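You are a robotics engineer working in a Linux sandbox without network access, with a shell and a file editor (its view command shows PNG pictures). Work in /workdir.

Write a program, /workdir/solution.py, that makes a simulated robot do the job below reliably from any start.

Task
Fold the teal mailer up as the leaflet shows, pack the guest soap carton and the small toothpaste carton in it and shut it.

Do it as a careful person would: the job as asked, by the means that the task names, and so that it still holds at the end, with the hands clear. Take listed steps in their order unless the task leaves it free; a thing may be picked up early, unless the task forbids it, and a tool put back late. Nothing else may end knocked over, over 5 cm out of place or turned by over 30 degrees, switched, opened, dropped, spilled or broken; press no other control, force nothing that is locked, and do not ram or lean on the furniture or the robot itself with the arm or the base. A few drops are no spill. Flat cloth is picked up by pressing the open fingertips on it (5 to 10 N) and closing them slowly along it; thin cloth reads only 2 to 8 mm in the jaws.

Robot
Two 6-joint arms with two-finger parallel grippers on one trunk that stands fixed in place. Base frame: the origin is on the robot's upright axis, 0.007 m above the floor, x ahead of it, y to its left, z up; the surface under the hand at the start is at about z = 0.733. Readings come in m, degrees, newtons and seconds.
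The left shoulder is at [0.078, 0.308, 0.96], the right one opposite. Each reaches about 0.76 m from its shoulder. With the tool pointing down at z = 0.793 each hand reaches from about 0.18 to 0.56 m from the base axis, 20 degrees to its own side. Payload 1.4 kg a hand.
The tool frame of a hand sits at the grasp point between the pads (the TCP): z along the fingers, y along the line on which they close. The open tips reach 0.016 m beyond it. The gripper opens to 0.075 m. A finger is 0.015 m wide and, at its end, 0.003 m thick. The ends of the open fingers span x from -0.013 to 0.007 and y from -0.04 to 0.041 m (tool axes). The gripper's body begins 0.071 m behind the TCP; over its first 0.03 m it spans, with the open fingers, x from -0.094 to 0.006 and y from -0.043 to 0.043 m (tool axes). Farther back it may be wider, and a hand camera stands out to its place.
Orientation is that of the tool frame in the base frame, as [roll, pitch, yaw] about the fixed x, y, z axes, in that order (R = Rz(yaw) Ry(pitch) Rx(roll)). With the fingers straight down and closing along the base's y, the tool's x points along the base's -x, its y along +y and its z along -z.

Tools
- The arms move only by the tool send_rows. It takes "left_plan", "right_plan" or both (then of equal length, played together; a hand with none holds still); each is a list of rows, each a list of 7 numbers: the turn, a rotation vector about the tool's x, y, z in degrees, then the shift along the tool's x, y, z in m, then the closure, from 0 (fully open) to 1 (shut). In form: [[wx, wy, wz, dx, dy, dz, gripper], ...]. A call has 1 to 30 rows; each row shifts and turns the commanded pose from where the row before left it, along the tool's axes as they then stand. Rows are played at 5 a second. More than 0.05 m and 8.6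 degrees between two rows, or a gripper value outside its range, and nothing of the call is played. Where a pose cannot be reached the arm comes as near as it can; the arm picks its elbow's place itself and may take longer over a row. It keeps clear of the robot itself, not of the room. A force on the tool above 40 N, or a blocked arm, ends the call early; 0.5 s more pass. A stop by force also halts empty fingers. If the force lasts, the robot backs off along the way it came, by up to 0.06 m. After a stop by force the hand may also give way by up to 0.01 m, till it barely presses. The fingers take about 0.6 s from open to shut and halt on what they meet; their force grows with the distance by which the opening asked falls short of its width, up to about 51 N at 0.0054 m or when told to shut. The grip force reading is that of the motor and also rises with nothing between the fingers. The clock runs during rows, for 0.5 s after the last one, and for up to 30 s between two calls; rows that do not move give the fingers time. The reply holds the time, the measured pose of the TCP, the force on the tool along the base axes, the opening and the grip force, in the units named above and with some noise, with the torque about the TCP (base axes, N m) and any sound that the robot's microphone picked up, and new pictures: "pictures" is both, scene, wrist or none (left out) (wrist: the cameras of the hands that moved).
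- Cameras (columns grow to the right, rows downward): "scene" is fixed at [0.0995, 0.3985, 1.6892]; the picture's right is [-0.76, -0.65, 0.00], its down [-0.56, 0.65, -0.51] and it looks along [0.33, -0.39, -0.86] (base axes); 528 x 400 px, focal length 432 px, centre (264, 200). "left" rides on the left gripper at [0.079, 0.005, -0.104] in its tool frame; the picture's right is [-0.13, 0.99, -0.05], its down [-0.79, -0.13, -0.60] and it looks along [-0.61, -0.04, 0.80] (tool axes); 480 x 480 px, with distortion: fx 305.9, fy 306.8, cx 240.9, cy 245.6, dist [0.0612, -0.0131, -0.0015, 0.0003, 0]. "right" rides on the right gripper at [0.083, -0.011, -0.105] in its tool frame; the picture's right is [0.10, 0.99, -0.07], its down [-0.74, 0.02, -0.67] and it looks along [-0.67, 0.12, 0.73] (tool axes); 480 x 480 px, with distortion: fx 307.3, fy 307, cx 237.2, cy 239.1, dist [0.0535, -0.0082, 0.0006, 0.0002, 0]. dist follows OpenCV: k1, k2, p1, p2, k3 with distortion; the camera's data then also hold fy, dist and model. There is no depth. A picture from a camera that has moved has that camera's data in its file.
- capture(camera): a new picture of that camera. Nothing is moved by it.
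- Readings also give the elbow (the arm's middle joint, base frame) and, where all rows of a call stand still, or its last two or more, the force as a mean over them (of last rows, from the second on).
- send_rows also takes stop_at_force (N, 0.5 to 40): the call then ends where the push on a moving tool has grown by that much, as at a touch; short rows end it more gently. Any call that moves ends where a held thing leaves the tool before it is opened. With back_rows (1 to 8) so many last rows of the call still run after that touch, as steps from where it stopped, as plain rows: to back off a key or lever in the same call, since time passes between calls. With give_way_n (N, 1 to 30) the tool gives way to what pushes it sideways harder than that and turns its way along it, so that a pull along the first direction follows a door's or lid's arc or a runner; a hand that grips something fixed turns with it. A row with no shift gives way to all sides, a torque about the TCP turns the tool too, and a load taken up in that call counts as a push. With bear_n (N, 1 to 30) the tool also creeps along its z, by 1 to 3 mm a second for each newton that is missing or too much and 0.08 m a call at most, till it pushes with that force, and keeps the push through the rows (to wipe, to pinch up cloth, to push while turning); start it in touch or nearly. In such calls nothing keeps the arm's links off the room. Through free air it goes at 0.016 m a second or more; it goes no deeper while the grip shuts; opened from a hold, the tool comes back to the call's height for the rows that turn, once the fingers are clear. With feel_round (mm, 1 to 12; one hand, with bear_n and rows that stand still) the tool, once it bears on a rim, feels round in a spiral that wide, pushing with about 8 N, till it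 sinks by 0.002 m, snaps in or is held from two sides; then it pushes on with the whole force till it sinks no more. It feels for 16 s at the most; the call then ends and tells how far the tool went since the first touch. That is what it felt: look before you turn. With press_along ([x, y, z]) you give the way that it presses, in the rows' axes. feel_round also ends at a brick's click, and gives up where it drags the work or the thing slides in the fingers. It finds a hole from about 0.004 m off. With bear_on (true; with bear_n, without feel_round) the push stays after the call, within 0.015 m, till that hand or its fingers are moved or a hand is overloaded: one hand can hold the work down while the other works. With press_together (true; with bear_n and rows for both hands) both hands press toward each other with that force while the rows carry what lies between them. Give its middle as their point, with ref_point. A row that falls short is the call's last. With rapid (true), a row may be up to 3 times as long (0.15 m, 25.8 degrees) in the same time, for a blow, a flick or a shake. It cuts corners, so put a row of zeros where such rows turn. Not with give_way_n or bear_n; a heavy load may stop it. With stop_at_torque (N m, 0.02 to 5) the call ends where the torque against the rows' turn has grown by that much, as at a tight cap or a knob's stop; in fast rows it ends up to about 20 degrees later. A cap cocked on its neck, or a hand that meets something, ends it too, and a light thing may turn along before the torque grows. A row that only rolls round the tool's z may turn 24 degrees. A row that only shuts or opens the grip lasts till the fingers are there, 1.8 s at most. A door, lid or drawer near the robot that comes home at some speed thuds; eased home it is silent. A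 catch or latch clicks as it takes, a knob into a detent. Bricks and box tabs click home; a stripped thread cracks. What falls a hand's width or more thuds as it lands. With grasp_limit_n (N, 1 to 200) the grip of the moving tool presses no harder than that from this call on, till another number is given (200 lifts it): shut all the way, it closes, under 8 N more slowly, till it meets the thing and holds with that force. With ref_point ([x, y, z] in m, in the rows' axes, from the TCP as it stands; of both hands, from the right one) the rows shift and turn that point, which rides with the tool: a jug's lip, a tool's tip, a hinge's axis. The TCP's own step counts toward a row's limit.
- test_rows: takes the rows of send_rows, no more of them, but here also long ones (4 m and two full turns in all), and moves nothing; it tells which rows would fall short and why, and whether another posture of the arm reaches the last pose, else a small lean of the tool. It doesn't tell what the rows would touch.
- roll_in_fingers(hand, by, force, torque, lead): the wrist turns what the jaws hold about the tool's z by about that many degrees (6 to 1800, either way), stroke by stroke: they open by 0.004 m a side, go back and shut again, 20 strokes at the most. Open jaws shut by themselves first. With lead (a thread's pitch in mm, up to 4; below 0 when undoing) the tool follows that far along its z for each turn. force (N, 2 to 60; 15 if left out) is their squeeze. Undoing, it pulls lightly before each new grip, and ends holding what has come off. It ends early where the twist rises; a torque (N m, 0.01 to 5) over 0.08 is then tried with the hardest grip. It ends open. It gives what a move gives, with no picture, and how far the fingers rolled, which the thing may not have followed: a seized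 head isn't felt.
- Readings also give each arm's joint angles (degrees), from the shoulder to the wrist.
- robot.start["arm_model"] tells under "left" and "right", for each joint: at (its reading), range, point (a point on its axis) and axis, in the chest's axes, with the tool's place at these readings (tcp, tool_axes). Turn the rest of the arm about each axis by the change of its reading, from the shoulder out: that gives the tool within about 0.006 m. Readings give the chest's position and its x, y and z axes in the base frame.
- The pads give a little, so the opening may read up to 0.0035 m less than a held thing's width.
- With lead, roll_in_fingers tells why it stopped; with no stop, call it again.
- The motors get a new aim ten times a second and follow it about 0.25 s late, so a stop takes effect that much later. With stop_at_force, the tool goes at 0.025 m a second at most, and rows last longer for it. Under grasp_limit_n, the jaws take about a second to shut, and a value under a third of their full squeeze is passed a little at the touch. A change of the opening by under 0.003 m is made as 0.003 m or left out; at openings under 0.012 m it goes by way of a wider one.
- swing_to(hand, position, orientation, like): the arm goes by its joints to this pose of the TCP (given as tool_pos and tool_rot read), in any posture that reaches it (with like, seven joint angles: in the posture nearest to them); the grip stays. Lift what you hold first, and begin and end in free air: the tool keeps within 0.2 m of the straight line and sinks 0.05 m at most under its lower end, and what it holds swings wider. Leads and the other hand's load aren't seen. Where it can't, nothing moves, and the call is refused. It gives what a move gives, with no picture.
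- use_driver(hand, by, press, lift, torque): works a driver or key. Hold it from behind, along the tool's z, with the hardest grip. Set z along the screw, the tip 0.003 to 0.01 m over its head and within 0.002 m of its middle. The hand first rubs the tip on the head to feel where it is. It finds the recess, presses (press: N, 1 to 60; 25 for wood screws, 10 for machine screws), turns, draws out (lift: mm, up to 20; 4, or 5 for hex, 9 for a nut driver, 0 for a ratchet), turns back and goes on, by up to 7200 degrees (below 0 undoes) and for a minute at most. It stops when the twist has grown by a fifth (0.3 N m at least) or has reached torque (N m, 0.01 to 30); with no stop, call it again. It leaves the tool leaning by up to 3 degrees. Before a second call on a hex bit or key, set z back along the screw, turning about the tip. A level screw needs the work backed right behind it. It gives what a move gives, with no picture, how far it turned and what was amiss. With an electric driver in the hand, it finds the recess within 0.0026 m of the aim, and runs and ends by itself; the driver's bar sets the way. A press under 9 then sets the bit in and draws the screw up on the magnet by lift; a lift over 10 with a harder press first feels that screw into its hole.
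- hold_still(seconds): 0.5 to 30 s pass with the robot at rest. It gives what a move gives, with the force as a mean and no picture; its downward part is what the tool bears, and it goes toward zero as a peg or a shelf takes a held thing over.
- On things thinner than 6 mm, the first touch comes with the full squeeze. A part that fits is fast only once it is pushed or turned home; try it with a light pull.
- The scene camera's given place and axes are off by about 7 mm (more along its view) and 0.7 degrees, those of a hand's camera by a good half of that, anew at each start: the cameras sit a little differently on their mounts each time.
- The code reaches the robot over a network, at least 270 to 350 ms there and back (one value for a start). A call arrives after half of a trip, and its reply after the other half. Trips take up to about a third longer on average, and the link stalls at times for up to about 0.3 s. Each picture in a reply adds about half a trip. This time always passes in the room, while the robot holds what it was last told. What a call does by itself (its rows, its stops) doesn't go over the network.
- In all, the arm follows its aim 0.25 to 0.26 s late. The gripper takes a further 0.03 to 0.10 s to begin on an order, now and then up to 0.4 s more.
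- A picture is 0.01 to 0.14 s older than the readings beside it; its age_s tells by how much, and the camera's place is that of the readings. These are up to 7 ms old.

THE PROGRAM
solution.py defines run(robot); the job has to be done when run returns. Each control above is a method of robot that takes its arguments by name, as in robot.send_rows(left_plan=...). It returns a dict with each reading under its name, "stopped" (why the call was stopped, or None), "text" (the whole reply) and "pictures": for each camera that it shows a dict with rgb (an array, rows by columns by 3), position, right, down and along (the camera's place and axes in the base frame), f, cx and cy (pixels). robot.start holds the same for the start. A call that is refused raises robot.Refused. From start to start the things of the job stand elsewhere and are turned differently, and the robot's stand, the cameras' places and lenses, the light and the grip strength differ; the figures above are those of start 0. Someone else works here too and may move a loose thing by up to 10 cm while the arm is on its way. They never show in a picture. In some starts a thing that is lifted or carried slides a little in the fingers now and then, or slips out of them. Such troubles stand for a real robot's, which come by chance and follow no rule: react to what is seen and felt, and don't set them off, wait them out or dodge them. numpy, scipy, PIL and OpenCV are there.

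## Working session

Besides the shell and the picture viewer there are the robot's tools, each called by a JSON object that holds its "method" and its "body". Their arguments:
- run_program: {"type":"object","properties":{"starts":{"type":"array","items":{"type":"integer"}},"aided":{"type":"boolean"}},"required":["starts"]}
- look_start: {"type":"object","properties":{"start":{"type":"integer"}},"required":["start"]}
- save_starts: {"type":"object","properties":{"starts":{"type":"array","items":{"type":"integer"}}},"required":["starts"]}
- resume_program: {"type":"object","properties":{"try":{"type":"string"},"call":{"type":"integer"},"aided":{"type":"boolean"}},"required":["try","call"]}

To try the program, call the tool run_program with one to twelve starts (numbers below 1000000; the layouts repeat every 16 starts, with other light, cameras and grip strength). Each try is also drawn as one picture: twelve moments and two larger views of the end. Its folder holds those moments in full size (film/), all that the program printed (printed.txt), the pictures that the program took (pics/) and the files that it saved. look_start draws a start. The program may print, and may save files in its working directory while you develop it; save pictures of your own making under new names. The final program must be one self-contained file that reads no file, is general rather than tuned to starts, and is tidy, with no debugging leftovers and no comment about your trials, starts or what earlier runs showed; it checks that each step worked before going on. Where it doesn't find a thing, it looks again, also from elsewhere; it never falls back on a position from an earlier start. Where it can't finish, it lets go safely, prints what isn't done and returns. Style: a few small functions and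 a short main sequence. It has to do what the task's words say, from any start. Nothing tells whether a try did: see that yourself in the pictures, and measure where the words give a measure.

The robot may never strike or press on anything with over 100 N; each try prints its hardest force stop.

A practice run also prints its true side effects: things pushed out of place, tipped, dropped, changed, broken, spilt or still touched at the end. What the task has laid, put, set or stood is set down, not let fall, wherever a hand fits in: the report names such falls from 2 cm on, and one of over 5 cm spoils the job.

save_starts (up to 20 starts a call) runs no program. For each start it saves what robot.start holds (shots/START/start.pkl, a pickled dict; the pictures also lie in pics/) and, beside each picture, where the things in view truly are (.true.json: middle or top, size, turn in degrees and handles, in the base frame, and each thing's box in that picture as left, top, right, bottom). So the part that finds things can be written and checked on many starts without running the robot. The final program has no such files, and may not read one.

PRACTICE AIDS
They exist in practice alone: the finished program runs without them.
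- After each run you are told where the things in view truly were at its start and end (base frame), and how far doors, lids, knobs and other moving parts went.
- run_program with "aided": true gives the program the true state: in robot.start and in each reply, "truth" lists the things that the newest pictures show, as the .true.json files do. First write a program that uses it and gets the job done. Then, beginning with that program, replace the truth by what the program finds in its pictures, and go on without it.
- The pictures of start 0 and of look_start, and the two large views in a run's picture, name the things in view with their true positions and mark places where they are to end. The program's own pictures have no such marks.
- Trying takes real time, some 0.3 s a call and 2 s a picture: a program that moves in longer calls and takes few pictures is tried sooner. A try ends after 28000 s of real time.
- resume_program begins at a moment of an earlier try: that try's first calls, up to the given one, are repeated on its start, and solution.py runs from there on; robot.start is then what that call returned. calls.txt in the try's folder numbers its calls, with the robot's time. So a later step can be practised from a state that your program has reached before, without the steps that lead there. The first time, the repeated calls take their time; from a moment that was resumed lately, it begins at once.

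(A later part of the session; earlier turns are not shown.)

```bash
cd /workdir && cat src/b_vision.py && cat src/c_job.py
```

```text
# ---------------------------------------------------------------- the mailer's shape

Panel = namedtuple('Panel', 'parent hinge axis outline')
HALF_BOARD = 1.5


def mirrored(points):
    return [(-x, y) for x, y in points[::-1]]


def mailer_panels():
    """The panels of the flat blank. Names that end in + lie on its right, those in - on its left."""
    panels = {}
    for name, parent, y, half in [
            ('floor', None, 0, [(93, -56.6), (93, 56.6)]),
            ('front', 'floor', -56.6, [(3.5, -109.7), (7.8, -113.5), (9, -118), (89.7, -118), (89.7, -56.6)]),
            ('back', 'floor', 56.6, [(89.7, 56.6), (89.7, 119.9)]),
            ('lid', 'back', 119.9, [(82.3, 119.9), (82.3, 229.5)]),
            ('flap', 'lid', 229.5, [(78, 229.5), (77, 267), (74, 277), (67, 284), (57, 286.5)])]:
        panels[name] = Panel(parent, np.array([0, y, 0]), np.array([np.sign(y), 0, 0]), half + mirrored(half))
    for side, sign, flip in ('+', 1, list), ('-', -1, mirrored):
        for name, parent, x, outline in [
                ('outer', 'floor', 93, [(93, -58), (156.3, -58), (156.3, 58), (93, 58)]),
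                ('top', 'outer' + side, 156.3, [(156.3, -53.5), (163, -53.5), (163, 53.5), (156.3, 53.5)]),
                ('inner', 'top' + side, 163, [(163, -53.5), (225, -50.5), (225, 50.5), (163, 53.5)]),
                ('front ear', 'front', 89.7,
                 [(89.7, -117), (119, -115), (143.5, -99), (143.5, -63), (140, -60), (89.7, -60)]),
                ('back ear', 'back', 89.7, [(89.7, 60), (140, 60), (143.5, 63), (143.5, 99), (119, 115), (89.7, 117)]),
                ('wing', 'lid', 82.3,
                 [(82.3, 123), (96, 125), (110, 134), (124, 149), (137, 170), (137, 204), (82.3, 223)])]:
            panels[name + side] = Panel(parent, np.array([sign * x, 0, 0]), np.array([0, -sign, 0]), flip(outline))
    return panels


PANELS = mailer_panels()
NAMES = list(PANELS)


def draw_blank():
    """Which panel lies where on the flat blank, in half millimetres round the floor's middle; -1 for none."""
    chart = np.full((1281, 1281), -1, np.int16)
    for i, panel in enumerate(PANELS.values()):
        cv2.fillPoly(chart, [np.int32(np.round(np.array(panel.outline) * 2 + 640))], i)
    return chart


BLANK = draw_blank()


def panel_at(points):
    cells = np.clip(np.round(points[..., :2] * 2 + 640), 0, 1280).astype(int)
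    return BLANK[cells[..., 1], cells[..., 0]]


def rim_points():
    """Points along all the panels' edges: their panel, their place and the way out of the panel."""
    found = []
    for i, panel in enumerate(PANELS.values()):
        corners = np.c_[panel.outline, np.zeros(len(panel.outline))]
        for a, b in zip(corners, np.roll(corners, -1, 0)):
            n = int(np.linalg.norm(b - a) / 5)
            found += [(i, a + (b - a) * (k + .5) / n, unit(np.cross(b - a, [0, 0, 1]))) for k in range(n)]
    return map(np.array, zip(*found))


RIM_PANEL, RIM, RIM_OUT = rim_points()
RIM_CUT = panel_at(RIM + RIM_OUT * 1.2) < 0
FACE = np.array([p for p in np.mgrid[-216:217:24, -110:280:24, :1].reshape(3, -1).T if panel_at(p) >= 0])


def panel_poses(box, angles):
    """For each panel, the pose that takes it from the flat blank to its place."""
    poses = [box]
    for panel, angle in zip(list(PANELS.values())[1:], angles):
        poses.append(poses[NAMES.index(panel.parent)] @ about(panel.hinge, turn(panel.axis * angle)))
    return np.array(poses)


def place(poses, points):
    return np.einsum('nij,nj->ni', poses[:, :3, :3], points) + poses[:, :3, 3]


def first_hit(poses, eye, points, skip):
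    """At what share of the way from the eye to each point the first panel other than skip is met."""
    nearest = np.full(len(points), np.inf)
    for i, T in enumerate(poses):
        start, ends = apply(inverse(T), eye), apply(inverse(T), points)
        share = start[2] / (start[2] - ends[:, 2] + 1e-9)
        met = (share > 0) & (skip != i) & (panel_at(start + (ends - start) * share[:, None]) == i)
        nearest[met] = np.minimum(nearest, share)[met]
    return nearest


# ---------------------------------------------------------------- pictures

def arm_balls(hand, T, gap):
    """Balls (x, y, z, radius) that cover a hand and its arm."""
    balls = [(80, 0, -123, 19), (45, 0, -125, 9), (15, 0, -127, 9), (-45, 0, -135, 38), (-45, 0, -180, 40)]
    for side in 1, -1:
        balls += [(x, side * (gap / 2 + y), z, r) for x, y, z, r in
                  [(0, 2, -4, 7), (-4, 3, -15, 12), (-11, 6, -32, 19), (-12, 12, -58, 24), (-52, 8, -62, 26)]]
        balls += [(-15, side * 24, -92, 28), (-72, side * 24, -90, 28)]
    q = joints(hand, T)[0]
    out, up = np.array([cos(q[0]), sin(q[0]), 0]), np.array([0, 0, 1])
    elbow = shoulder(hand) + (20 + UPPER_ARM * sin(q[1])) * out + UPPER_ARM * cos(q[1]) * up
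    wrist = pose(apply(T, -WRIST_TO_TIP), turn([0, 0, q[0]]) @ turn([0, q[1:4].sum(), 0]))
    links = [apply(wrist, [-65, 0, 0]), *np.linspace(apply(wrist, [0, 0, -WRIST_LINK]), elbow + 40 * up, 6),
             *np.linspace(elbow, shoulder(hand), 6)]
    balls = np.array(balls)
    return np.r_[np.c_[apply(T, balls[:, :3]), balls[:, 3]], np.c_[links, np.full(len(links), 46)]]


class View:
    """A picture with its lens and its camera's pose."""

    def __init__(self, name, picture):
        self.name, self.lens, self.rgb = name, picture, picture['rgb'].astype(np.float32)
        axes = Rotation.from_matrix(np.c_[picture['right'], picture['down'], picture['along']]).as_matrix()
        self.camera = pose(np.array(picture['position']) * 1000, axes)
        red, self.green, _ = cv2.split(cv2.GaussianBlur(self.rgb, (0, 0), .7))
        self.tint = self.green - red
        self.teal = self.tint > .3 * self.green + 4

    def pixels(self, points, camera=None):
        local = apply(inverse(self.camera if camera is None else camera), points)
        x, y = np.moveaxis(np.clip(local[..., :2] / np.maximum(local[..., 2:], 1e-3), -1.2, 1.2), -1, 0)
        k1, k2, p1, p2, _ = self.lens.get('dist', np.zeros(5))
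        r = x * x + y * y
        gain = 1 + k1 * r + k2 * r * r
        x, y = x * gain + 2 * p1 * x * y + p2 * (r + 2 * x * x), y * gain + p1 * (r + 2 * y * y) + 2 * p2 * x * y
        f = self.lens['f']
        return np.stack([self.lens['cx'] + f * x, self.lens['cy'] + self.lens.get('fy', f) * y], -1)

    def shows(self, pixels, margin=4):
        return ((pixels > margin) & (pixels < np.array(self.tint.shape[::-1]) - 1 - margin)).all(-1)


def sample(image, pixels):
    return map_coordinates(image, [pixels[..., 1], pixels[..., 0]], np.float32, order=1, mode='nearest')


def teal_edges(view, pixels, normals, reach):
    """How far along each normal the nearest edge from teal to something else lies; inf where there is none."""
    steps = np.arange(-np.ceil(np.max(reach)) - 3, np.ceil(np.max(reach)) + 3.1, .25)
    line = pixels[:, None] + normals[:, None] * steps[:, None]
    tint, teal = sample(view.tint, line), sample(view.teal, line) > .5
    drop = (tint[:, :-8] - tint[:, 8:])[:, 7:-7]
    peak = (drop[:, 1:-1] >= drop[:, :-2]) & (drop[:, 1:-1] > drop[:, 2:])
    edge = peak & teal[:, 2:-22] & (drop[:, 1:-1] > .3 * tint[:, 2:-22] + 2)
    edge &= (np.reshape(reach, (-1, 1)) < 9) | ~teal[:, 24:]
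    away = np.where(edge, steps[12:-12], np.inf)
    away = away[np.arange(len(away)), abs(away).argmin(1)]
    return np.where(abs(away) <= reach, away, np.inf)


def camera_mount(view, tips, gap):
    """The camera's pose on its hand, corrected by where the picture shows the fingertips."""
    points, along = [], []
    for side in 1, -1:
        corners = np.array([(-24.8, 0, -23), (-6.5, 0, 0), (5, 0, 0), (5, 2.7, 0), (5.3, 6.6, -23)])
        corners = (corners + [0, gap / 2, 0]) * [1, side, 1]
        for a, b, n in zip(corners, corners[1:], (6, 2, 3, 8)):
            points += list(np.linspace(a, b, n + 2)[1:-1])
            along += [(b - a) * side / 100] * n
    points, given, shift = np.array(points), inverse(tips) @ view.camera, np.zeros(3)
    for reach in 20, 14, 8, 4, 3:
        pixels = view.pixels(points + shift, given)
        normals = unit(view.pixels(points + shift + along, given) - pixels) @ [[0, -1], [1, 0]]
        steps = np.arange(-reach - 1, reach + 1.1, .25)
        grey = sample(view.green, pixels[:, None] + normals[:, None] * steps[:, None])
        seen = pixels + normals * steps[4:-4][(grey[:, 8:] - grey[:, :-8]).argmax(1), None]
        shift = least_squares(lambda s: np.r_[((view.pixels(points + s, given) - seen) * normals).sum(1), s / 4],
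                              shift, loss='cauchy', f_scale=max(.7, reach / 4)).x
    return pose(-shift) @ given


class Tracker:
    """A Kalman filter over the mailer's pose and creases and the errors of the arms and of the scene camera."""

    BOX, CREASES, SCENE = slice(0, 6), slice(6, 22), slice(22, 28)
    ZERO, PLAY = {'left': slice(28, 34), 'right': slice(34, 40)}, {'left': slice(40, 46), 'right': slice(46, 52)}
    PLAY_SIZE = np.array([.15, .2, .2, .4, .4, .4])

    def __init__(self, arms):
        self.arms = arms
        self.x = np.r_[400, 0, 740, 0, 0, -90, np.zeros(46)]
        self.cov = np.diag(np.r_[12, 12, 8, .01, .01, 3, np.full(16, .05), [.7] * 3, 6, 6, 10,
                                 np.full(12, 1.6), self.PLAY_SIZE, self.PLAY_SIZE] ** 2)
        self.mount = {}

    @staticmethod
    def box_of(x):
        return pose(x[:3], turn([0, 0, x[5]]) @ turn([x[3], x[4], 0]))

    @property
    def box(self):
        return self.box_of(self.x)

    def angle(self, name):
        return self.x[5 + NAMES.index(name)]

    def panel(self, name):
        return panel_poses(self.box, self.x[self.CREASES])[NAMES.index(name)]

    def reset(self, index, value, doubt):
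        self.cov[index], self.cov[:, index] = 0, 0
        index = np.arange(len(self.x))[index]
        self.x[index], self.cov[index, index] = value, np.square(doubt)

    def expect(self, name, angle, doubt):
        self.reset(5 + NAMES.index(name), angle, doubt)

    def loosen(self, shift, swivel, creases=0):
        """Allow for the mailer having slid, and its folded creases having moved."""
        doubt = np.r_[shift, shift, 0, 0, 0, swivel, creases * (self.x[self.CREASES] > 3), np.zeros(30)]
        self.cov += np.diag(doubt ** 2)

    def shoot(self, name):
        arms = self.arms
        view = View(name, arms.robot.capture(camera=name)['pictures'][name])
        view.given = view.camera
        view.joints = {h: joints(h, arms.reading(h))[0] for h in HANDS}
        view.gaps = {h: arms.width(h) for h in HANDS}
        if name in HANDS and name not in self.mount:
            self.mount[name] = camera_mount(view, arms.reading(name), arms.width(name))
        view.camera = self.camera_of(view, self.x)
        return view

    def hand_of(self, view, hand, x):
        return forward(hand, view.joints[hand] + x[self.ZERO[hand]] + x[self.PLAY[hand]])

    def camera_of(self, view, x):
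        if view.name == 'scene':
            return view.given @ pose(x[self.SCENE][3:], turn(x[self.SCENE][:3]))
        return self.hand_of(view, view.name, x) @ self.mount[view.name]

    def balls(self, view):
        return np.vstack([arm_balls(h, self.hand_of(view, h, self.x), view.gaps[h])[3 * (h == view.name):] for h in HANDS])

    def unhidden(self, view, points):
        """Which points no arm hides."""
        balls, eye = self.balls(view), view.camera[:3, 3]
        rays, centres = points - eye, balls[:, :3] - eye
        share = np.clip(rays @ centres.T / (rays ** 2).sum(1)[:, None], 0, 1)
        return (np.linalg.norm(rays[:, None] * share[..., None] - centres, axis=-1) > balls[:, 3]).all(1)

    def edges(self, view, x):
        """The rim points that should show as edges: their numbers, places on the blank, pixels and normals."""
        view.camera, poses = self.camera_of(view, x), panel_poses(self.box_of(x), x[self.CREASES])
        eye, own = view.camera[:3, 3], poses[RIM_PANEL]
        to_eye = unit(np.einsum('nji,nj->ni', own[:, :3, :3], eye - place(own, RIM)))
        flat = RIM + np.sign(to_eye) * [0, 0, HALF_BOARD]
        points, cut_shows = place(own, flat), (to_eye * RIM_OUT).sum(1)
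        pixels, scale = view.pixels(points), view.lens['f'] / np.linalg.norm(points - eye, axis=1)
        along = unit(view.pixels(place(own, flat + np.cross([0, 0, 1], RIM_OUT))) - pixels)
        normals = along @ [[0, 1], [-1, 0]] * np.sign(to_eye[:, 2:])
        beside = np.c_[normals, np.zeros(len(RIM))] @ view.camera[:3, :3].T * (2 + 2 / scale)[:, None]
        keep = view.shows(pixels) & self.unhidden(view, points) & (abs(to_eye[:, 2]) * scale > .12)
        keep &= np.minimum(first_hit(poses, eye, points, RIM_PANEL), first_hit(poses, eye, points - beside, RIM_PANEL)) > .995
        keep &= np.isinf(first_hit(poses, eye, points + beside, RIM_PANEL)) | RIM_CUT & (cut_shows * scale > .3)
        return np.flatnonzero(keep), flat[keep], pixels[keep], normals[keep]

    def support(self, views, x, name=None):
        """How many of the edge points, of one panel or of all, the pictures confirm, and how many they should."""
        found = due = 0
        for view in views:
            index, _, pixels, normals = self.edges(view, x)
            own = np.full(len(index), True) if name is None else RIM_PANEL[index] == NAMES.index(name)
            found += np.isfinite(teal_edges(view, pixels[own], normals[own], 2)).sum()
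            due += own.sum()
        return found, due

    def fit(self, views):
        """Match the edges over and over, each time in a narrower band."""
        x, prior = self.x.copy(), np.linalg.inv(self.cov)
        for band in 3, 2, 1.3, .8, .5, .3, .15, 0, 0:
            found = [self.edges(view, x) for view in views]

            def across(state):
                poses = panel_poses(self.box_of(state), state[self.CREASES])
                return np.concatenate([(v.pixels(place(poses[RIM_PANEL[i]], flat), self.camera_of(v, state)) * n).sum(1)
                                       for v, (i, flat, _, n) in zip(views, found)])

            slopes = (np.array([across(x + d) for d in np.eye(len(x)) / 100]) - across(x)).T * 100
            doubt = np.sqrt((slopes @ self.cov * slopes).sum(1))
            reach = 3 + band * np.minimum(doubt, 16)
            parts = np.split(reach, np.cumsum([len(f[0]) for f in found]))
            away = np.concatenate([teal_edges(v, f[2], f[3], r) for v, f, r in zip(views, found, parts) if len(r)] + [[]])
            seen = np.isfinite(away)
            slopes, away, scale, step = slopes[seen], away[seen], reach[seen] / 4, np.zeros(len(x))
            for _ in range(4):
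                weights = .25 / (scale ** 2 + (away - slopes @ step) ** 2) * np.maximum(scale, 1)
                information = prior + slopes.T * weights @ slopes
                step = np.linalg.solve(information, slopes.T @ (weights * away) + prior @ (self.x - x))
            x += step
        return x, np.linalg.inv(information)

    def search(self, span, swivel):
        """Find the mailer anew: where, near its last place, its panels best cover the scene picture's teal."""
        view = self.shoot('scene')
        bare = np.float32(~view.teal)
        for *centre, radius in self.balls(view):
            size = view.lens['f'] * radius / np.linalg.norm(centre - view.camera[:3, 3])
            cv2.circle(bare, np.int32(view.pixels(centre)), int(size), 0, -1)
        evidence = cv2.blur(view.teal - bare, (9, 9))
        evidence[[0, -1]], evidence[:, [0, -1]] = 0, 0
        shape = place(panel_poses(np.eye(4), self.x[self.CREASES])[panel_at(FACE)], FACE)
        spots = self.x[:3] + np.mgrid[-span:span:10, -span:span:10, :1].reshape(3, -1).T
        best = (-np.inf,)
        for heading in self.x[5] + np.arange(-swivel, swivel, 5):
            pixels = view.pixels(spots[:, None] + shape @ turn([0, 0, heading]).T)
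            scores = cv2.remap(evidence, np.float32(pixels), None, cv2.INTER_NEAREST).mean(1)
            best = max(best, (scores.max(), *spots[scores.argmax(), :2], heading))
        self.reset([0, 1, 5], best[1:], [10, 10, 3])

    def look(self, *cameras):
        """Take pictures and fit the state to them. Tells whether they bear it out; if not, it is left as it was."""
        for hand in set(cameras) & set(HANDS):
            self.reset(self.PLAY[hand], 0, self.PLAY_SIZE * (1 + np.linalg.norm(self.arms.force[hand]) / 10))
        self.views = [self.shoot(name) for name in cameras]
        x, cov = self.fit(self.views)
        found, due = self.support(self.views, x)
        if found < .55 * due + 5:
            return False
        self.x, self.cov = x, cov
        for hand in HANDS:
            if not self.arms.force[hand].any():
                self.arms.correct(hand, x[self.ZERO[hand]] + x[self.PLAY[hand]])
        return True


# ---------------------------------------------------------------- the job

OTHER = {'left': 'right', 'right': 'left'}
UP = np.array([0, 0, 1.])
BENCH = turn([0, 0, -90])
BLANK_MIDDLE = np.array([0, 50, 0])


def blade(hand, lean):
    """Pointing across from the hand's own side, one finger over the other, the camera toward the robot."""
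    return aim(90 + 90 * SIGN[hand], lean, 90 * SIGN[hand])


def fork(hand, lean):
    """Pointing across from the hand's own side, the fingers side by side, the camera under the hand."""
    return aim(90 + 90 * SIGN[hand], lean)


class Job:
    def __init__(self, robot):
        self.arms = Arms(robot)
        self.eyes = Tracker(self.arms)

    @property
    def frame(self):
        """The box frame, turned by quarters so that x points to the robot's right."""
        return self.eyes.box @ pose(rot=turn([0, 0, -90 * round(self.eyes.x[5] / 90 + 1)]))

    def at(self, point, rot, force=(0, 0, 0), gap=None, speed=None):
        frame = self.frame
        return Stop(frame @ pose(point, rot), frame[:3, :3] @ force, gap, speed)

    def stand_back(self, *hands):
        self.arms.move({h: [Stop(pose([330, -400 * SIGN[h], 930], aim(0)))] for h in hands}, speed=200, rest=2)

    def survey(self):
        for hand in HANDS:
            self.arms.swing(hand, self.arms.reading(hand))
        self.stand_back(*HANDS)
        self.eyes.search(360, 180)
        self.eyes.look('scene')
        self.ahead = np.clip(apply(self.eyes.box, BLANK_MIDDLE)[0] - 20, 345, 410)
        middle = pose(np.clip(self.eyes.x[:3], [380, -70, 0], [420, 70, 1000]), BENCH)
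        for out, ahead, height, heading, lean, roll in (190, -50, 160, 20, 0, 0), (170, 0, 90, 70, 20, 0), (150, -20, 70, 90, 30, 80):
            self.arms.move({h: [Stop(middle @ pose([out * s, ahead, height], aim(90 + heading * s, lean, roll * s)))]
                            for h, s in SIGN.items()}, speed=150, rest=2)
            self.eyes.look(*HANDS)

    def press(self, hand, point, rot, force, gap):
        return [self.at(point + 25 * UP, rot, gap=gap), self.at(point - 2 * UP, rot, speed=40), self.at(point, rot, -force * UP)]

    def drag(self, spots, target, angle):
        """Press on the flat blank at spots round its middle, and slide that to the target while it turns."""
        arms, eyes, middle = self.arms, self.eyes, apply(self.eyes.box, BLANK_MIDDLE)

        def stop(hand, t, height, force=0, speed=None):
            point, ahead = (middle + u * (target - middle) + turn([0, 0, (u - .6) * angle]) @ spots[hand] for u in (t, t + .01))
            return Stop(pose(point + height * UP, BENCH @ blade(hand, 20)), force * (unit(ahead - point) / 2 - UP), 0, speed)

        arms.move({h: [stop(h, 0, 60), stop(h, 0, 15), stop(h, 0, -1, 0, 40),
                       *(stop(h, t, -1, 6, 60) for t in np.linspace(0, 1.2, 6)), stop(h, 1.2, -1), stop(h, 1.2, 90)]
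                   for h in spots}, speed=150, rest=2)
        eyes.x[:3] = target - turn([0, 0, angle]) @ (middle - eyes.x[:3])
        eyes.x[5] += angle
        eyes.search(120, 44)
        eyes.look('scene', *HANDS)

    def lay_out(self):
        """Bring the blank before the robot, its front toward the right hand and its lid toward the left."""
        eyes = self.eyes
        for _ in range(8):
            middle, angle = apply(eyes.box, BLANK_MIDDLE), -eyes.x[5]
            target = np.array([self.ahead, 10, middle[2]])
            if np.linalg.norm(target - middle) > 90:
                nearer = HANDS[int(middle[1] < 0)]
                self.stand_back(OTHER[nearer])
                self.drag({nearer: np.zeros(3)}, target, 0)
            elif np.linalg.norm(target - middle) > 15 or abs(angle) > 6:
                self.drag({h: [0, -105 * SIGN[h], 0] for h in HANDS}, target, angle / (abs(angle) // 60 + 1))
            else:
                return
        raise Trouble('the blank does not slide into place')

    def fold(self, hand, name, keys, force):
        """Push a panel round its crease, as hard as it takes. A key: the angle, the spot pushed, the hand's turn."""
        arms, eyes = self.arms, self.eyes
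        for (first, *start), (last, *end) in zip(keys, keys[1:]):
            for t in np.linspace(0, 1, int(abs(last - first) // 18) + 2)[1:]:
                eyes.expect(name, first + t * (last - first), 5)
                panel, tips = eyes.panel(name), blend(pose(*start), pose(*end), t)
                goal, way = pose(apply(panel, tips[:3, 3]), (self.frame @ tips)[:3, :3]), panel[:3, 2]
                arms.move({hand: [Stop(goal, force * way)]}, speed=60, rest=0)
                force = np.clip(force + .09 * (goal - arms.where(hand))[:3, 3] @ way, -6, 6)
                rep(self,f'{name} {eyes.angle(name):.0f} f{force:.1f}',hand)

    def see(self, *cameras):
        """Look; where the mailer is not as expected, search for it."""
        if not self.eyes.look(*cameras):
            self.eyes.search(130, 45)
            if not self.eyes.look('scene', *HANDS):
                raise Trouble('the mailer is not to be seen as it should be')

    def carry(self, hand, heading):
        """Take the mailer by its front wall and slide it to the middle of the bench, turned to the heading."""
        arms, eyes = self.arms, self.eyes

        def stop(box, height, gap):
            return Stop(box @ pose([35 * SIGN[hand], -57, height], aim(90, 0, 90)), gap=gap)

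        arms.move({hand: [stop(eyes.box, 100, 50)]}, speed=150, rest=2)
        self.see(hand)
        start = eyes.box
        eyes.x[[0, 1, 5]] = self.ahead + 25, 0, heading
        arms.move({hand: [stop(start, 38, 50), stop(start, 38, 0)]}, rest=5, grasp_limit_n=15)
        arms.move({hand: [stop(blend(start, eyes.box, t), 38, 0) for t in (.25, .5, .75, 1)]}, speed=60)
        arms.move({hand: [stop(eyes.box, 38, 30)]}, rest=2)
        arms.move({hand: [stop(eyes.box, 100, 30)]}, grasp_limit_n=200)
        eyes.loosen(6, 4)

    def at_wall(self, hand, height, gap, force=0, tip=0, speed=None):
        """A hand astride the front wall, with the mailer tipped back by so many degrees."""
        box = self.eyes.box @ about(PANELS['back'].hinge, turn([-tip, 0, 0]))
        return Stop(box @ pose([45 * SIGN[hand], -56.6 - gap / 6, height], fork(hand, 25)), -force * UP, gap, speed)

    def hold(self, hand):
        self.arms.move({hand: [self.at_wall(hand, 100, 50)]}, speed=150, rest=2)
        self.see(hand)
        self.arms.move({hand: [self.at_wall(hand, 50, 50), self.at_wall(hand, 8, 36)]}, speed=60)
        self.arms.move({hand: [self.at_wall(hand, 5, 0)]}, rest=6, grasp_limit_n=25)
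        self.arms.move({hand: [self.at_wall(hand, 0, 0, 12)]})
```

```bash
cd /workdir && cat src/dev.py && cat dry.py mk.sh && for f in e6 e8 e9 e10 e12 e15; do echo "#### $f"; cat $f.py; done
```

```text
# ======== development harness
import pickle, os, glob, time, traceback
np.set_printoptions(precision=1, suppress=True, linewidth=200)
SHORT={'front wall':'front','back wall':'back','lid':'lid','tuck flap':'flap'}
for s_,S_ in(('right','R'),('left','L')):
    for a_,b_ in(('outer wall','outer'),('wall top','top'),('inner wall','inner'),('front ear','fear'),('back ear','bear'),('lid wing','wing')): SHORT[f'{s_} {a_}']=b_+S_
class Spy:
    def __init__(s,robot,n=0):
        s.r=robot; s.start=robot.start; s.Refused=robot.Refused; s.n=n; s.last=robot.start
    def __getattr__(s,name):
        if name.startswith('__'): raise AttributeError(name)
        def f(**kw):
            s.n+=1
            r=getattr(s.r,name)(**kw)
            if name!='test_rows':
                s.last=r
                ex=[l for l in r['text'].split('\n') if l and not l.startswith(('clock','left_','left j','right_','right j','chest','pictures','taken'))]
                if ex or r.get('stopped'): print(f'   [{s.n}] TEXT',ex,*[f'{k}={r[k]}' for k in r if r.get('stopped') and k.startswith(HANDS) and k.split('_')[0] in r['stopped'] and 'torque' not in k])
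            return r
        return f
def things(spy): return {t['name']:t for t in spy.last.get('truth',[])}
def true_angles(spy): return {SHORT[n[12:]]:t['now'] for n,t in things(spy).items() if 'now' in t}
def true_box(spy):
    T=things(spy); m=T.get('teal mailer')
    A=[];W=[]
    if m: A.append((0,0));W.append(m['centre'])
    for n,p in(('front wall',(0,-56.6)),('back wall',(0,56.6)),('right outer wall',(93,0)),('left outer wall',(-93,0))):
        t=T.get('teal mailer '+n)
        if t:
            A.append(p);W.append(t['pivot'])
    if len(A)<2: return m and pose(np.array(m['centre'])*1000,turn([0,0,m['yaw']]))
    A=np.array(A)@[1,1j]; z=np.mean(W,0)[2]*1000; W=np.array(W)@[1000,1000j,0]
    r=np.vdot(A-A.mean(),W-W.mean())+(1e4*np.exp(1j*np.radians(m['yaw'])) if m else 0); r/=abs(r); c=W.mean()-r*A.mean()
    return pose([c.real,c.imag,z],turn([0,0,np.degrees(np.angle(r))]))
def show(arms,B,tag,pics=('scene',),hands=HANDS):
    spy=arms.robot
    for c in pics:
        r=spy.capture(camera=c); im=r['pictures'][c]['rgb']
        cv2.imwrite(f'{spy.n:04d}_{tag}_{c}.jpg',(im if c=='scene' else im[::-1,::-1])[...,::-1])
    m=things(spy).get('teal mailer',{})
    print(f'[{spy.n}]',tag,*[f"{h[0]} {apply(inverse(B),arms.where(h)[:3,3])} e{(arms.where(h)-arms.goal[h])[:3,3]@B[:3,:3]} F{np.array(arms.reply[h+'_force'])@B[:3,:3]} w{arms.width(h):.1f}" for h in hands],m.get('centre'),m.get('yaw'),m.get('tilt'),' '.join(f'{k}={v:.0f}' for k,v in sorted(true_angles(spy).items()) if abs(v)>.5))
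def felt(arms,h):
    q=joints(h,arms.reading(h))[0]; d=joints(h,arms.command[h])[0]-q-arms.lead[h]*JOINT_FRICTION
    w=1/(JOINT_FRICTION*JOINT_STIFFNESS)
    return np.linalg.lstsq(levers(h,q)*w[:,None],np.radians(d)*JOINT_STIFFNESS*w,rcond=None)[0]
def balls(h,T,gap=75):
    q=joints(h,T)[0]; d=np.array([cos(q[0]),sin(q[0]),0]); k=[shoulder(h)+20*d]
    for L,a in zip((UPPER_ARM,FOREARM,WRIST_LINK),(q[1],q[1]+q[2]-ELBOW_BEND,q[1]+q[2]+q[3])): k.append(k[-1]+L*(sin(a)*d+[0,0,cos(a)]))
    W=pose(k[3],turn([0,0,q[0]])@turn([0,q[1:4].sum(),0])); g=gap/2
    H=np.array([(80,0,-123,17),(40,0,-125,6),(10,0,-127,6),(-45,0,-135,32),(-45,0,-180,34)]+[(x,s*y,z,r) for s in(1,-1) for x,y,z,r in[(-5,g+3,-15,8),(-14,g+5,-38,13),(-10,g+3,-60,15),(-55,g+3,-65,15),(-15,20,-92,23),(-72,20,-88,23)]])
    out=[(*apply(W,p[:3]),p[3]) for p in[(-65,0,0,44),(0,0,-74,42)]]+[(*(k[1]+(k[2]-k[1])*t+[0,0,40*(1-t)]),50) for t in np.linspace(0,.8,6)]
    return np.r_[np.c_[apply(T,H[:,:3]),H[:,3]],out]
BALL='cam stalk stalk body wrist'.split()+2*'tip fing fing2 fback base baseb'.split()+['motor','j4']+['fore']*6
def clearance(T,gap,table):
    b={h:balls(h,T[h],gap[h]) for h in HANDS}; L,R=b['left'],b['right']; o={}
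    d=np.linalg.norm(L[:,None,:3]-R[:,:3],axis=-1)-L[:,3,None]-R[:,3]; i,j=divmod(d.argmin(),len(R)); o['arms']=(d.min()-15,BALL[i]+'-'+BALL[j])
    for h in HANDS:
        c=b[h]; d=np.linalg.norm(np.maximum(0,[c[:,0]-168,abs(c[:,1])-380,800-c[:,2],c[:,2]-915]),axis=0)-c[:,3]; o[h[0]+'body']=(d.min()-5,BALL[d.argmin()])
        d=c[:,2]-c[:,3]-table; d[[5,11]]=99; o[h[0]+'table']=(d.min()-5,BALL[d.argmin()])
        q,room=joints(h,T[h]); o[h[0]+'reach']=(room-2,str(q.round()))
    return o
DENSE=np.r_[RIM-RIM_OUT*.7,[p for p in np.mgrid[-224:225:8,-116:286:8,:1].reshape(3,-1).T]]; DENSE=DENSE[panel_at(DENSE)>=0]; DENSE_P=panel_at(DENSE)
def touches(T,gap,x):
    o={}; W=place(panel_poses(Tracker.box_of(x),x[6:22])[DENSE_P],DENSE)
    for h in HANDS:
        X,Y,S=(apply(inverse(T[h]),W)*[1,1,-1]).T; Y=abs(Y); k=[0,23,51,71,87]; g=gap[h]/2
        D={'fing':np.max([X-5,np.interp(S,k,[-6,-25,-51,-72,-90])-X,g-Y,Y-g-np.interp(S,k,[2.7,6.5,16,25,25]),25-S,S-87],0),
           'body':np.max([X-5,-95-X,Y-43,87-S,S-117],0),'cyl':np.max([np.hypot(X+45,Y)-32,117-S,S-200],0)}
        for n,b in zip(BALL,balls(h,T[h])):
            if n in('cam','stalk','motor','j4','fore'): D[n]=np.minimum(D.get(n,99),np.linalg.norm(W-b[:3],axis=1)-b[3])
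        for n,d in D.items():
            for i in set(DENSE_P[d<-.5]): o[f'{h[0]} {n}/{NAMES[i]}']=(d[DENSE_P==i].min(),'')
    return o
class Fake:
    Refused=KeyError
    def __init__(s,start,table):
        s.start=dict(start); s.state=dict(start); s.table=table; s.n=0; s.rows=0; s.gap={h:75 for h in HANDS}
        s.T={h:Arms(s).reading(h) for h in HANDS}; s.G=dict(s.T)
    def out(s):
        s.n+=1
        for h in HANDS:
            t=s.T[h]@TIP_TO_TCP; s.state.update({h+'_tool_pos':t[:3,3]/1000,h+'_tool_rot':Rotation.from_matrix(t[:3,:3]).as_euler('xyz',degrees=True),h+'_gripper_width':s.gap[h]/1000})
        return dict(s.state,text='',stopped=None)
    def swing_to(s,hand,position,orientation):
        s.T[hand]=pose(np.array(position)*1000,Rotation.from_euler('xyz',orientation,degrees=True).as_matrix())@inverse(TIP_TO_TCP); return s.out()
    def send_rows(s,**k):
        w={}
        for i in range(len(k.get('left_plan') or k['right_plan'])):
            s.rows+=1
            for h in HANDS:
                if h+'_plan' in k:
                    r=np.array(k[h+'_plan'][i]); s.T[h]=s.T[h]@TIP_TO_TCP@pose(r[3:6]*1000,turn(r[:3]))@inverse(TIP_TO_TCP); s.gap[h]=75*(1-r[6])
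                    if np.linalg.norm(r[:3])>8.6 or np.linalg.norm(r[3:6])>.05: print('ROW TOO LONG',r)
                    s.G[h]=GOALS[h].pop(0) if GOALS[h] and r[:6].any() else s.G[h]
            x=EYES[0].x; last=i==len(k.get('left_plan') or k['right_plan'])-1; same=np.allclose(x,getattr(s,'x',x)) or i>12
            for n,v in [x for x in clearance(s.T,s.gap,s.table).items() if 'table' not in x[0]]+list(clearance(s.G,s.gap,s.table).items())+(list(touches(s.G,s.gap,x).items()) if last or same else []):
                if v[0]<w.get(n,(0,))[0]: w[n]=(round(v[0]),v[1],i)
        if i<29: GOALS['left'].clear(); GOALS['right'].clear()
        s.x=x.copy()
        if w: print(f'  !! call {s.n+1}','; '.join(f'{n} {v[1]} {v[0]} @{v[2]}' for n,v in w.items()))
        return s.out()
    def capture(s,**k): return s.out()
    hold_still=capture
def is_dry(arms): return isinstance(arms.robot.r,Fake)
GOALS={h:[] for h in HANDS}; _row=Arms.row
def _logged(self,hand,T,*a): GOALS[hand].append(T); return _row(self,hand,T,*a)
Arms.row=_logged
EYES=[None]; _init=Tracker.__init__
def _noted(self,arms): _init(self,arms); EYES[0]=self
Tracker.__init__=_noted
def overlay(tr,view,x=None,k=1):
    x=tr.x if x is None else x
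    i,flat,px,n=tr.edges(view,x); d=teal_edges(view,px,n,2) if len(i) else []
    im=cv2.resize(np.uint8(view.rgb),None,fx=k,fy=k,interpolation=cv2.INTER_CUBIC)
    for p,e in zip(px,d): cv2.circle(im,tuple(np.int32(np.round((p+.5)*k-.5))),1,(255,255,0) if np.isfinite(e) else (255,0,0),-1)
    return (im if view.name=='scene' else im[::-1,::-1])[...,::-1]
CFG={'pics':True}
_look=Tracker.look
def _dev_look(self,*cams,**k):
    spy=self.arms.robot
    if not isinstance(spy,Spy): return _look(self,*cams,**k)
    if is_dry(self.arms): return True
    before=(self.x.copy(),self.cov.copy())
    ok=_look(self,*cams,**k); vs=self.views; B=true_box(spy); A=true_angles(spy)
    name=lambda n:n.replace('front ear','fear').replace('back ear','bear').replace('+','R').replace('-','L')
    ang=' '.join(f"{name(n)}={self.angle(n):.0f}/{A.get(name(n),np.nan):.0f}" for n in NAMES[1:] if abs(self.angle(n)-A.get(name(n),self.angle(n)))>3 or abs(self.angle(n)-LASTA.get(n,0))>2.5)
    LASTA.update({n:self.angle(n) for n in NAMES[1:] if name(n)+'=' in ang})
    print(f'[{spy.n}] look'+('' if ok else ' FAILED'),*[v.name[0]+'%d/%d'%self.support([v],self.x) for v in vs],self.x[[0,1,5]].round().astype(int),'' if B is None else f'err{(self.x[:3]-B[:3,3]).round().astype(int)}',ang)
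    for v in vs: cv2.imwrite(f'{spy.n:04d}_{v.name}.jpg',overlay(self,v))
    pickle.dump((before,[(v.name,v.lens,v.joints,v.gaps) for v in vs],self.mount,dict(self.arms.force),k,A,B),open(f'look{spy.n:04d}.pkl','wb'))
    return ok
LASTA={}
Tracker.look=_dev_look
_search=Tracker.search
def _dev_search(self,span,swivel):
    if isinstance(self.arms.robot,Spy) and is_dry(self.arms):
        if swivel>100: B=true_box(self.arms.robot); self.x[:3]=B[:3,3]; self.x[5]=rotvec(B[:3,:3])[2]
        return
    _search(self,span,swivel)
Tracker.search=_dev_search
def save(job,name):
    r=job.arms.robot; job.arms.robot=None; rep=job.arms.reply; job.arms.reply=None
    pickle.dump(({k:v for k,v in vars(job).items() if k not in('arms','eyes')},vars(job.arms),{k:v for k,v in vars(job.eyes).items() if k not in('arms','views')},r.n,LASTA),open(f'ck_{name}.pkl','wb'))
    job.arms.robot=r; job.arms.reply=rep; print(f'== checkpoint {name} call {r.n}')
def load(robot,run,name):
    a,b,c,n,l=pickle.load(open(glob.glob(f'/workdir/runs/{run:03d}_*/ck_{name}.pkl')[0],'rb'))
    job=Job(Spy(robot,n)); vars(job).update(a); vars(job.arms).update({k:v for k,v in b.items() if v is not None}); vars(job.eyes).update(c); LASTA.update(l)
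    if isinstance(robot,Fake): robot.T=dict(job.arms.command); robot.G=dict(job.arms.goal); robot.gap=dict(job.arms.gap); robot.n=n-1; robot.table=job.eyes.x[2]-1.5; job.arms.reply=robot.out()
    return job
def rep(job,tag,h,off=(0,0,0)):
    arms=job.arms; F=job.frame
    if is_dry(arms): return
    B=true_box(arms.robot)
    print(arms.robot.n,tag,apply(inverse(F)@arms.where(h),off),'F',felt(arms,h)@F[:3,:3],*[f'{k}={v:.0f}' for k,v in sorted(true_angles(arms.robot).items()) if abs(v-LASTT.get(k,0))>.9],'' if B is None else (inverse(F)@B)[:3,3].round().astype(int))
    LASTT.update({k:v for k,v in true_angles(arms.robot).items() if abs(v-LASTT.get(k,0))>.9})
LASTT={}

def run(robot):
    try: main(robot)
    except Exception as e:
        t=traceback.extract_tb(e.__traceback__); print('EXC',repr(e),[(f.name,f.lineno) for f in t[1:]])
import sys,pickle,json,os
import solution as S
s=sys.argv[1] if len(sys.argv)>1 else '13'
d=pickle.load(open(f'shots/{s}/start.pkl','rb')); t=json.load(open(f'shots/{s}/pics/000_scene.true.json')); d['truth']=t if isinstance(t,list) else t['things']
os.makedirs('/tmp/dry',exist_ok=True); os.chdir('/tmp/dry')
f=S.Fake(d,[x for x in d['truth'] if x['name']=='teal mailer'][0]['foot_top_z'][0]*1000); S.run(f); print('rows',f.rows,'calls',f.n)
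#!/bin/sh
cat src/[a-c]_*.py src/dev.py "$1" > solution.py; python3 -c "import solution"
#### e6
def main(robot):
    job=Job(Spy(robot)); arms=job.arms; eyes=job.eyes; at=job.at
    job.survey(); save(job,'survey')
    job.lay_out(); save(job,'laid')
    G=40; o=(0,-G/2,0)
    def F(p,lean,f=(0,0,0),v=None):
        R=blade('right',lean); return at(p+R@[0,G/2,0],R,f,G,v)
    arms.move({'left':job.press('left',np.array([-72,-22,0]),blade('left',35),14,0),'right':[F([126,-22,25],10)]}); rep(job,'hold','left')
    eyes.loosen(3,1); eyes.look('right','scene'); save(job,'held')
    arms.move({'right':[F([124,-22,-4],10,v=20)]}); rep(job,'down','right',o)
    N=4
    arms.move({'right':[F([118,-22,-4],10,[-N,0,0])]}); rep(job,'push','right',o)
    for a in(1,4,8,12,16,20,25,30,36,42):
        A=about(np.array([-56.6,0,0]),turn([0,-a,0]))
        arms.move({'right':[F(apply(A,[116,-22,0]),10-a/2,A[:3,:3]@[-N,0,min(a/8,1)])]},speed=6 if a<5 else 25); rep(job,a,'right',o)
    arms.move({'right':[F([130,-22,150],0)]},speed=60); rep(job,'rel','right',o)
    save(job,'pried')
#### e8
def polar(x,y,r,a): return np.array([x+r*cos(a),y,r*sin(a)])
def main(robot):
    job=load(robot,30,'held'); arms=job.arms; eyes=job.eyes; at=job.at
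    G=40; o=(0,-G/2,0); Y=-22
    def F(p,lean,f=(0,0,0),v=None):
        R=blade('right',lean); return at(p+R@[0,G/2,0],R,f,G,v)
    N=4
    arms.move({'right':[F([124,Y,-4],10,v=20),F([118,Y,-4],10,[-N,0,0],15)]+[F(polar(-56.6,Y,172,a),10-a/2,polar(0,0,-N,a)+UP*min(a/16,.5),6 if a<5 else 35) for a in(1,4,10,18,26,34,42)]},rest=5); rep(job,'pried','right',o)
    arms.move({'right':[F([125,Y,150],0)]},speed=60); rep(job,'rel','right',o)
    R=lambda p,l=50,v=None,f=0:at(p,blade('right',l),-f*UP,0,v)
    L=lambda p,l=50,v=None,f=0:at(p,blade('left',l),-f*UP,0,v)
    arms.move({'right':[R([150,Y,60]),R([135,Y,1],v=50),R([113,Y,1],v=40)]+[R(polar(-56.6,Y,r,a),v=60) for a,r in((8,164),(20,160),(35,156),(50,152),(60,150))]},rest=8); rep(job,'lift','right')
    arms.robot.capture(camera='scene')
    arms.move({'right':[R(polar(-56.6,Y,160,30)),R([100,Y,22])]}); rep(job,'wait','right')
    arms.move({'left':[L([-72,Y,0],35),L([-72,Y,45],35),L([-18,Y,50],35)]}); rep(job,'off','left'); save(job,'vee')
    arms.move({'left':job.press('left',np.array([-18,Y,0]),blade('left',35),16,0)},speed=40); rep(job,'floor','left')
    arms.robot.capture(camera='scene'); arms.robot.capture(camera='right')
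    def P(a,r,l=50,f=0): return R(polar(56.6,Y,r,a)+polar(0,0,4,a-90),l,50,f)
    for a,r,f in((45,46,0),(70,44,0),(95,42,0),(120,38,0),(145,32,0),(165,26,0),(178,22,10)):
        arms.move({'right':[P(a,r,53,f)]}); rep(job,a,'right')
    arms.robot.capture(camera='scene'); arms.robot.capture(camera='right'); save(job,'front')
    arms.move({'left':[L([-18,Y,0],35),L([-18,Y,60],25),L([-150,0,170],25),L([-310,0,170],30),L([-310,0,40],45)]+[L(polar(-56.6,0,r,180-a),45) for a,r in((15,222),(35,215),(55,190),(75,130),(88,52))]},speed=150); rep(job,'back','left')
    for a in(110,130,140,148):
        arms.move({'left':[L(polar(-56.6,0,50,180-a)+polar(0,0,4,270-a),45,50)]},rest=15 if a>145 else 1); rep(job,a,'left')
    arms.robot.capture(camera='scene'); arms.robot.capture(camera='right')
    arms.move({'left':[L([-60,0,60]),L([-130,0,60])]},speed=60); rep(job,'rel','left')
    arms.move({'right':[P(178,22),P(140,40),P(90,50),R([130,0,60])]},speed=60,rest=5); rep(job,'rel','right')
    arms.robot.capture(camera='scene'); rep(job,'rel','right'); save(job,'walls')
#### e9
def polar(x,y,r,a): return np.array([x+r*cos(a),y,r*sin(a)])
def main(robot):
    job=load(robot,31,'vee'); arms=job.arms; eyes=job.eyes; at=job.at; Y=-22
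    R=lambda p,l=50,v=None,f=0:at(p,blade('right',l),-f*UP,0,v)
    L=lambda p,l=50,v=None,f=0:at(p,blade('left',l),-f*UP,0,v)
    arms.move({'left':job.press('left',np.array([-18,Y,0]),blade('left',35),18,0)},speed=40); rep(job,'floor','left')
    arms.robot.capture(camera='scene')
    B=blade('right',50)
    job.fold('right','front',[(20,[Y,-105,0],B),(140,[Y,-103,0],B),(170,[Y,-90,-2],B)],2.5)
    arms.move({'right':[R([26,Y,5],53,None,10)]}); rep(job,'flat','right')
    arms.robot.capture(camera='right'); arms.robot.capture(camera='scene'); save(job,'front')
    arms.move({'left':[L([-18,Y,0],35),L([-18,Y,60],25),L([-150,0,150],25),L([-310,0,150],30),L([-310,0,40],45)]+[L(polar(-56.6,0,r,180-a),45) for a,r in((12,222),(35,215),(55,190),(75,130),(80,56))]},speed=150); rep(job,'back','left')
    B=blade('left',45)
    job.fold('left','back',[(80,[0,110,0],B),(148,[0,108,0],B)],2.5); arms.robot.hold_still(seconds=2)
    arms.robot.capture(camera='right'); arms.robot.capture(camera='scene')
    arms.move({'left':[L([-60,0,60]),L([-130,0,60])]},speed=60); rep(job,'rel','left')
    arms.move({'right':[R([26,Y,8]),R([40,Y,45]),R([130,0,60])]},speed=60,rest=5); rep(job,'rel','right')
    arms.robot.capture(camera='right'); arms.robot.capture(camera='scene'); rep(job,'rel','right'); save(job,'walls')
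#### e10
def view(job):
    job.arms.move({h:[Stop(pose([job.ahead,0,job.eyes.x[2]],BENCH)@pose([190*s,-40,120],aim(90+55*s,25)))] for h,s in SIGN.items()},speed=150,rest=2); job.see('scene',*HANDS)
def main(robot):
    job=load(robot,32,'walls'); arms=job.arms; eyes=job.eyes; at=job.at
    eyes.expect('front',86,6); eyes.expect('back',80,6); eyes.expect('lid',0,2); eyes.expect('flap',0,2); eyes.loosen(8,3)
    for n in NAMES:
        if 'ear' in n: eyes.expect(n,-5,6)
    view(job)
    job.carry('right',-50); view(job); job.carry('left',-90); view(job); save(job,'turned')
    for hand,side in(('right','+'),('left','-')):
        s=SIGN[hand]; o=OTHER[hand]
        arms.move({o:[at([-140*s,0,80],fork(o,30),gap=40)]+job.press(o,np.array([-135*s,0,0]),fork(o,30),15,40)}); rep(job,'hold',o)
        eyes.loosen(2,1); job.see(hand)
        for wall,w,R in(('back',1,turn([15,0,0])@fork(hand,55)),('front',-1,fork(hand,45))):
            name=wall+' ear'+side; spot=np.array([128*s,90*w,-5]); F=job.frame
            def P(d,up=0): return Stop(pose(apply(eyes.panel(name),spot+d)+up*UP,F[:3,:3]@R),gap=0)
            arms.move({hand:[P([50*s,0,0],50),P([40*s,0,-18]),P([0,0,-14])]},speed=120)
            job.fold(hand,name,[(eyes.angle(name),spot,R),(150,spot,R)],1.2); arms.robot.hold_still(seconds=2)
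            arms.robot.capture(camera=o); rep(job,'held',hand)
            eyes.expect(name,88,8)
            arms.move({hand:[at([75*s,5*w,40],R),at([130*s,0,50],R),at([160*s,0,90],fork(hand,30),gap=60)]},rest=2); job.see(*HANDS)
        arms.move({o:[at([-135*s,0,0],fork(o,30)),at([-160*s,0,90],fork(o,30),gap=60)]})
    view(job); save(job,'ears')
#### e12
def view(job):
    job.arms.move({h:[Stop(pose([job.ahead,0,job.eyes.x[2]],BENCH)@pose([190*s,-40,120],aim(90+55*s,25)))] for h,s in SIGN.items()},speed=150,rest=2); job.see('scene',*HANDS)
def hold(job,o):
    s=SIGN[o]; job.arms.move({o:[job.at([150*s,-5,100],fork(o,22),gap=20),job.at([45*s,-5,90],fork(o,22))]+job.press(o,np.array([45*s,-5,0]),fork(o,22),15,20)}); rep(job,'hold',o)
def unhold(job,o):
    s=SIGN[o]; job.arms.move({o:[job.at([45*s,-5,z],fork(o,22)) for z in(0,90)]+[job.at([170*s,-5,100],fork(o,22))]})
def main(robot):
    job=load(robot,33,'turned'); arms=job.arms; eyes=job.eyes; at=job.at
    arms.move({h:[Stop(arms.goal[h])] for h in HANDS},grasp_limit_n=200)
    for hand,side in(('left','-'),('right','+')):
        s=SIGN[hand]; o=OTHER[hand]; hold(job,o)
        eyes.loosen(2,1,4); job.see(hand,'scene')
        for wall,w,R0,R1,y0 in(('back',1,turn([15,0,0])@fork(hand,55),turn([15,0,0])@fork(hand,50),90),('front',-1,turn([22,0,0])@fork(hand,42),fork(hand,45),72)):
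            name=wall+' ear'+side; spot=np.array([131*s,y0*w,-4]); F=job.frame
            def P(d,up=0): return Stop(pose(apply(eyes.panel(name),spot+d)+up*UP,F[:3,:3]@R0),gap=0)
            arms.move({hand:[P([35*s,0,0],50),P([28*s,0,-18],8),P([0,0,-14])]},speed=120)
            job.fold(hand,name,[(eyes.angle(name),spot,R0),(60,spot,R0),(110,[128*s,88*w,-4],R1),(160,[128*s,90*w,-4],R1)],1); arms.robot.hold_still(seconds=2)
            arms.robot.capture(camera=o); rep(job,'held',hand)
            eyes.expect(name,88,8); eyes.loosen(1,1,3)
            arms.move({hand:[at([70*s,10*w,45],R1),at([130*s,0,75],R1),at([170*s,0,90],fork(hand,30),gap=60)]},rest=2); eyes.look(*HANDS)
        if hand=='left': unhold(job,o)
    save(job,'ears')
    G=40; o=(0,-G/2,0); Y=-10; N=5
    def polar(x,y,r,a): return np.array([x+r*cos(a),y,r*sin(a)])
    def F(p,lean,f=(0,0,0),v=None):
        R=blade('right',lean); return at(p+R@[0,G/2,0],R,f,G,v)
    arms.move({'right':[F([233,Y,70],10),F([233,Y,25],10)]},rest=2); eyes.look('right')
    arms.move({'right':[F([232,Y,-4],10,v=20),F([225,Y,-4],10,[-N,0,0],15)]+[F(polar(156,Y,67,a),10-a/3,polar(0,0,-N,a)+UP*min(a/16,.5),6 if a<12 else 25) for a in(3,10,20,30,40,50)]},rest=5); rep(job,'pried','right',o)
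    arms.move({'right':[F([250,Y,80],10)]},speed=60); rep(job,'rel','right',o); save(job,'pried')
#### e15
def unhold(job,o):
    s=SIGN[o]; job.arms.move({o:[job.at([45*s,-5,z],fork(o,22)) for z in(0,90)]})
def main(robot):
    job=load(robot,37,'ears'); arms=job.arms; eyes=job.eyes; at=job.at; Y=-32
    def pics(): arms.robot.capture(camera='right'); arms.robot.capture(camera='left'); arms.robot.capture(camera='scene')
    unhold(job,'left'); job.hold('left'); eyes.expect('front',88,4); eyes.loosen(3,2,3); eyes.look('right'); rep(job,'hold','left')
    R=lambda p,l=50,v=None,f=0:at(p,blade('right',l),-f*UP,0,v)
    arms.move({'left':[job.at_wall('left',2,0),job.at_wall('left',2,0,0,13)],'right':[R([255,Y,50])]},rest=2); arms.robot.capture(camera='right'); rep(job,'tipped','left')
    arms.move({'right':[R([240,Y,2],v=50),R([214,Y,2],v=40)]}); rep(job,'under','right')
    arms.move({'left':[job.at_wall('left',2,0),job.at_wall('left',0,0,12)],'right':[R([208,Y,20])]},speed=30); pics(); rep(job,'down','right'); save(job,'under')
    B=lambda l,t=0:turn([t,0,0])@blade('right',l); 
    eyes.expect('top+',8,10)
    job.fold('right','outer+',[(0,[208,Y,18],B(50)),(88,[200,-10,18],B(45,15))],.7); eyes.expect('top+',25,10); save(job,'raised'); Y=-10
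    pics()
    job.fold('right','top+',[(25,[208,Y,-3],B(45,15)),(90,[206,Y,-3],B(25,22))],1.5)
    pics()
    job.fold('right','inner+',[(0,[206,Y,-3],B(25,22)),(30,[206,Y,-3],B(14,22)),(65,[206,Y,-5],B(8,22))],2)
    pics(); rep(job,'end','right'); save(job,'rolled')
```

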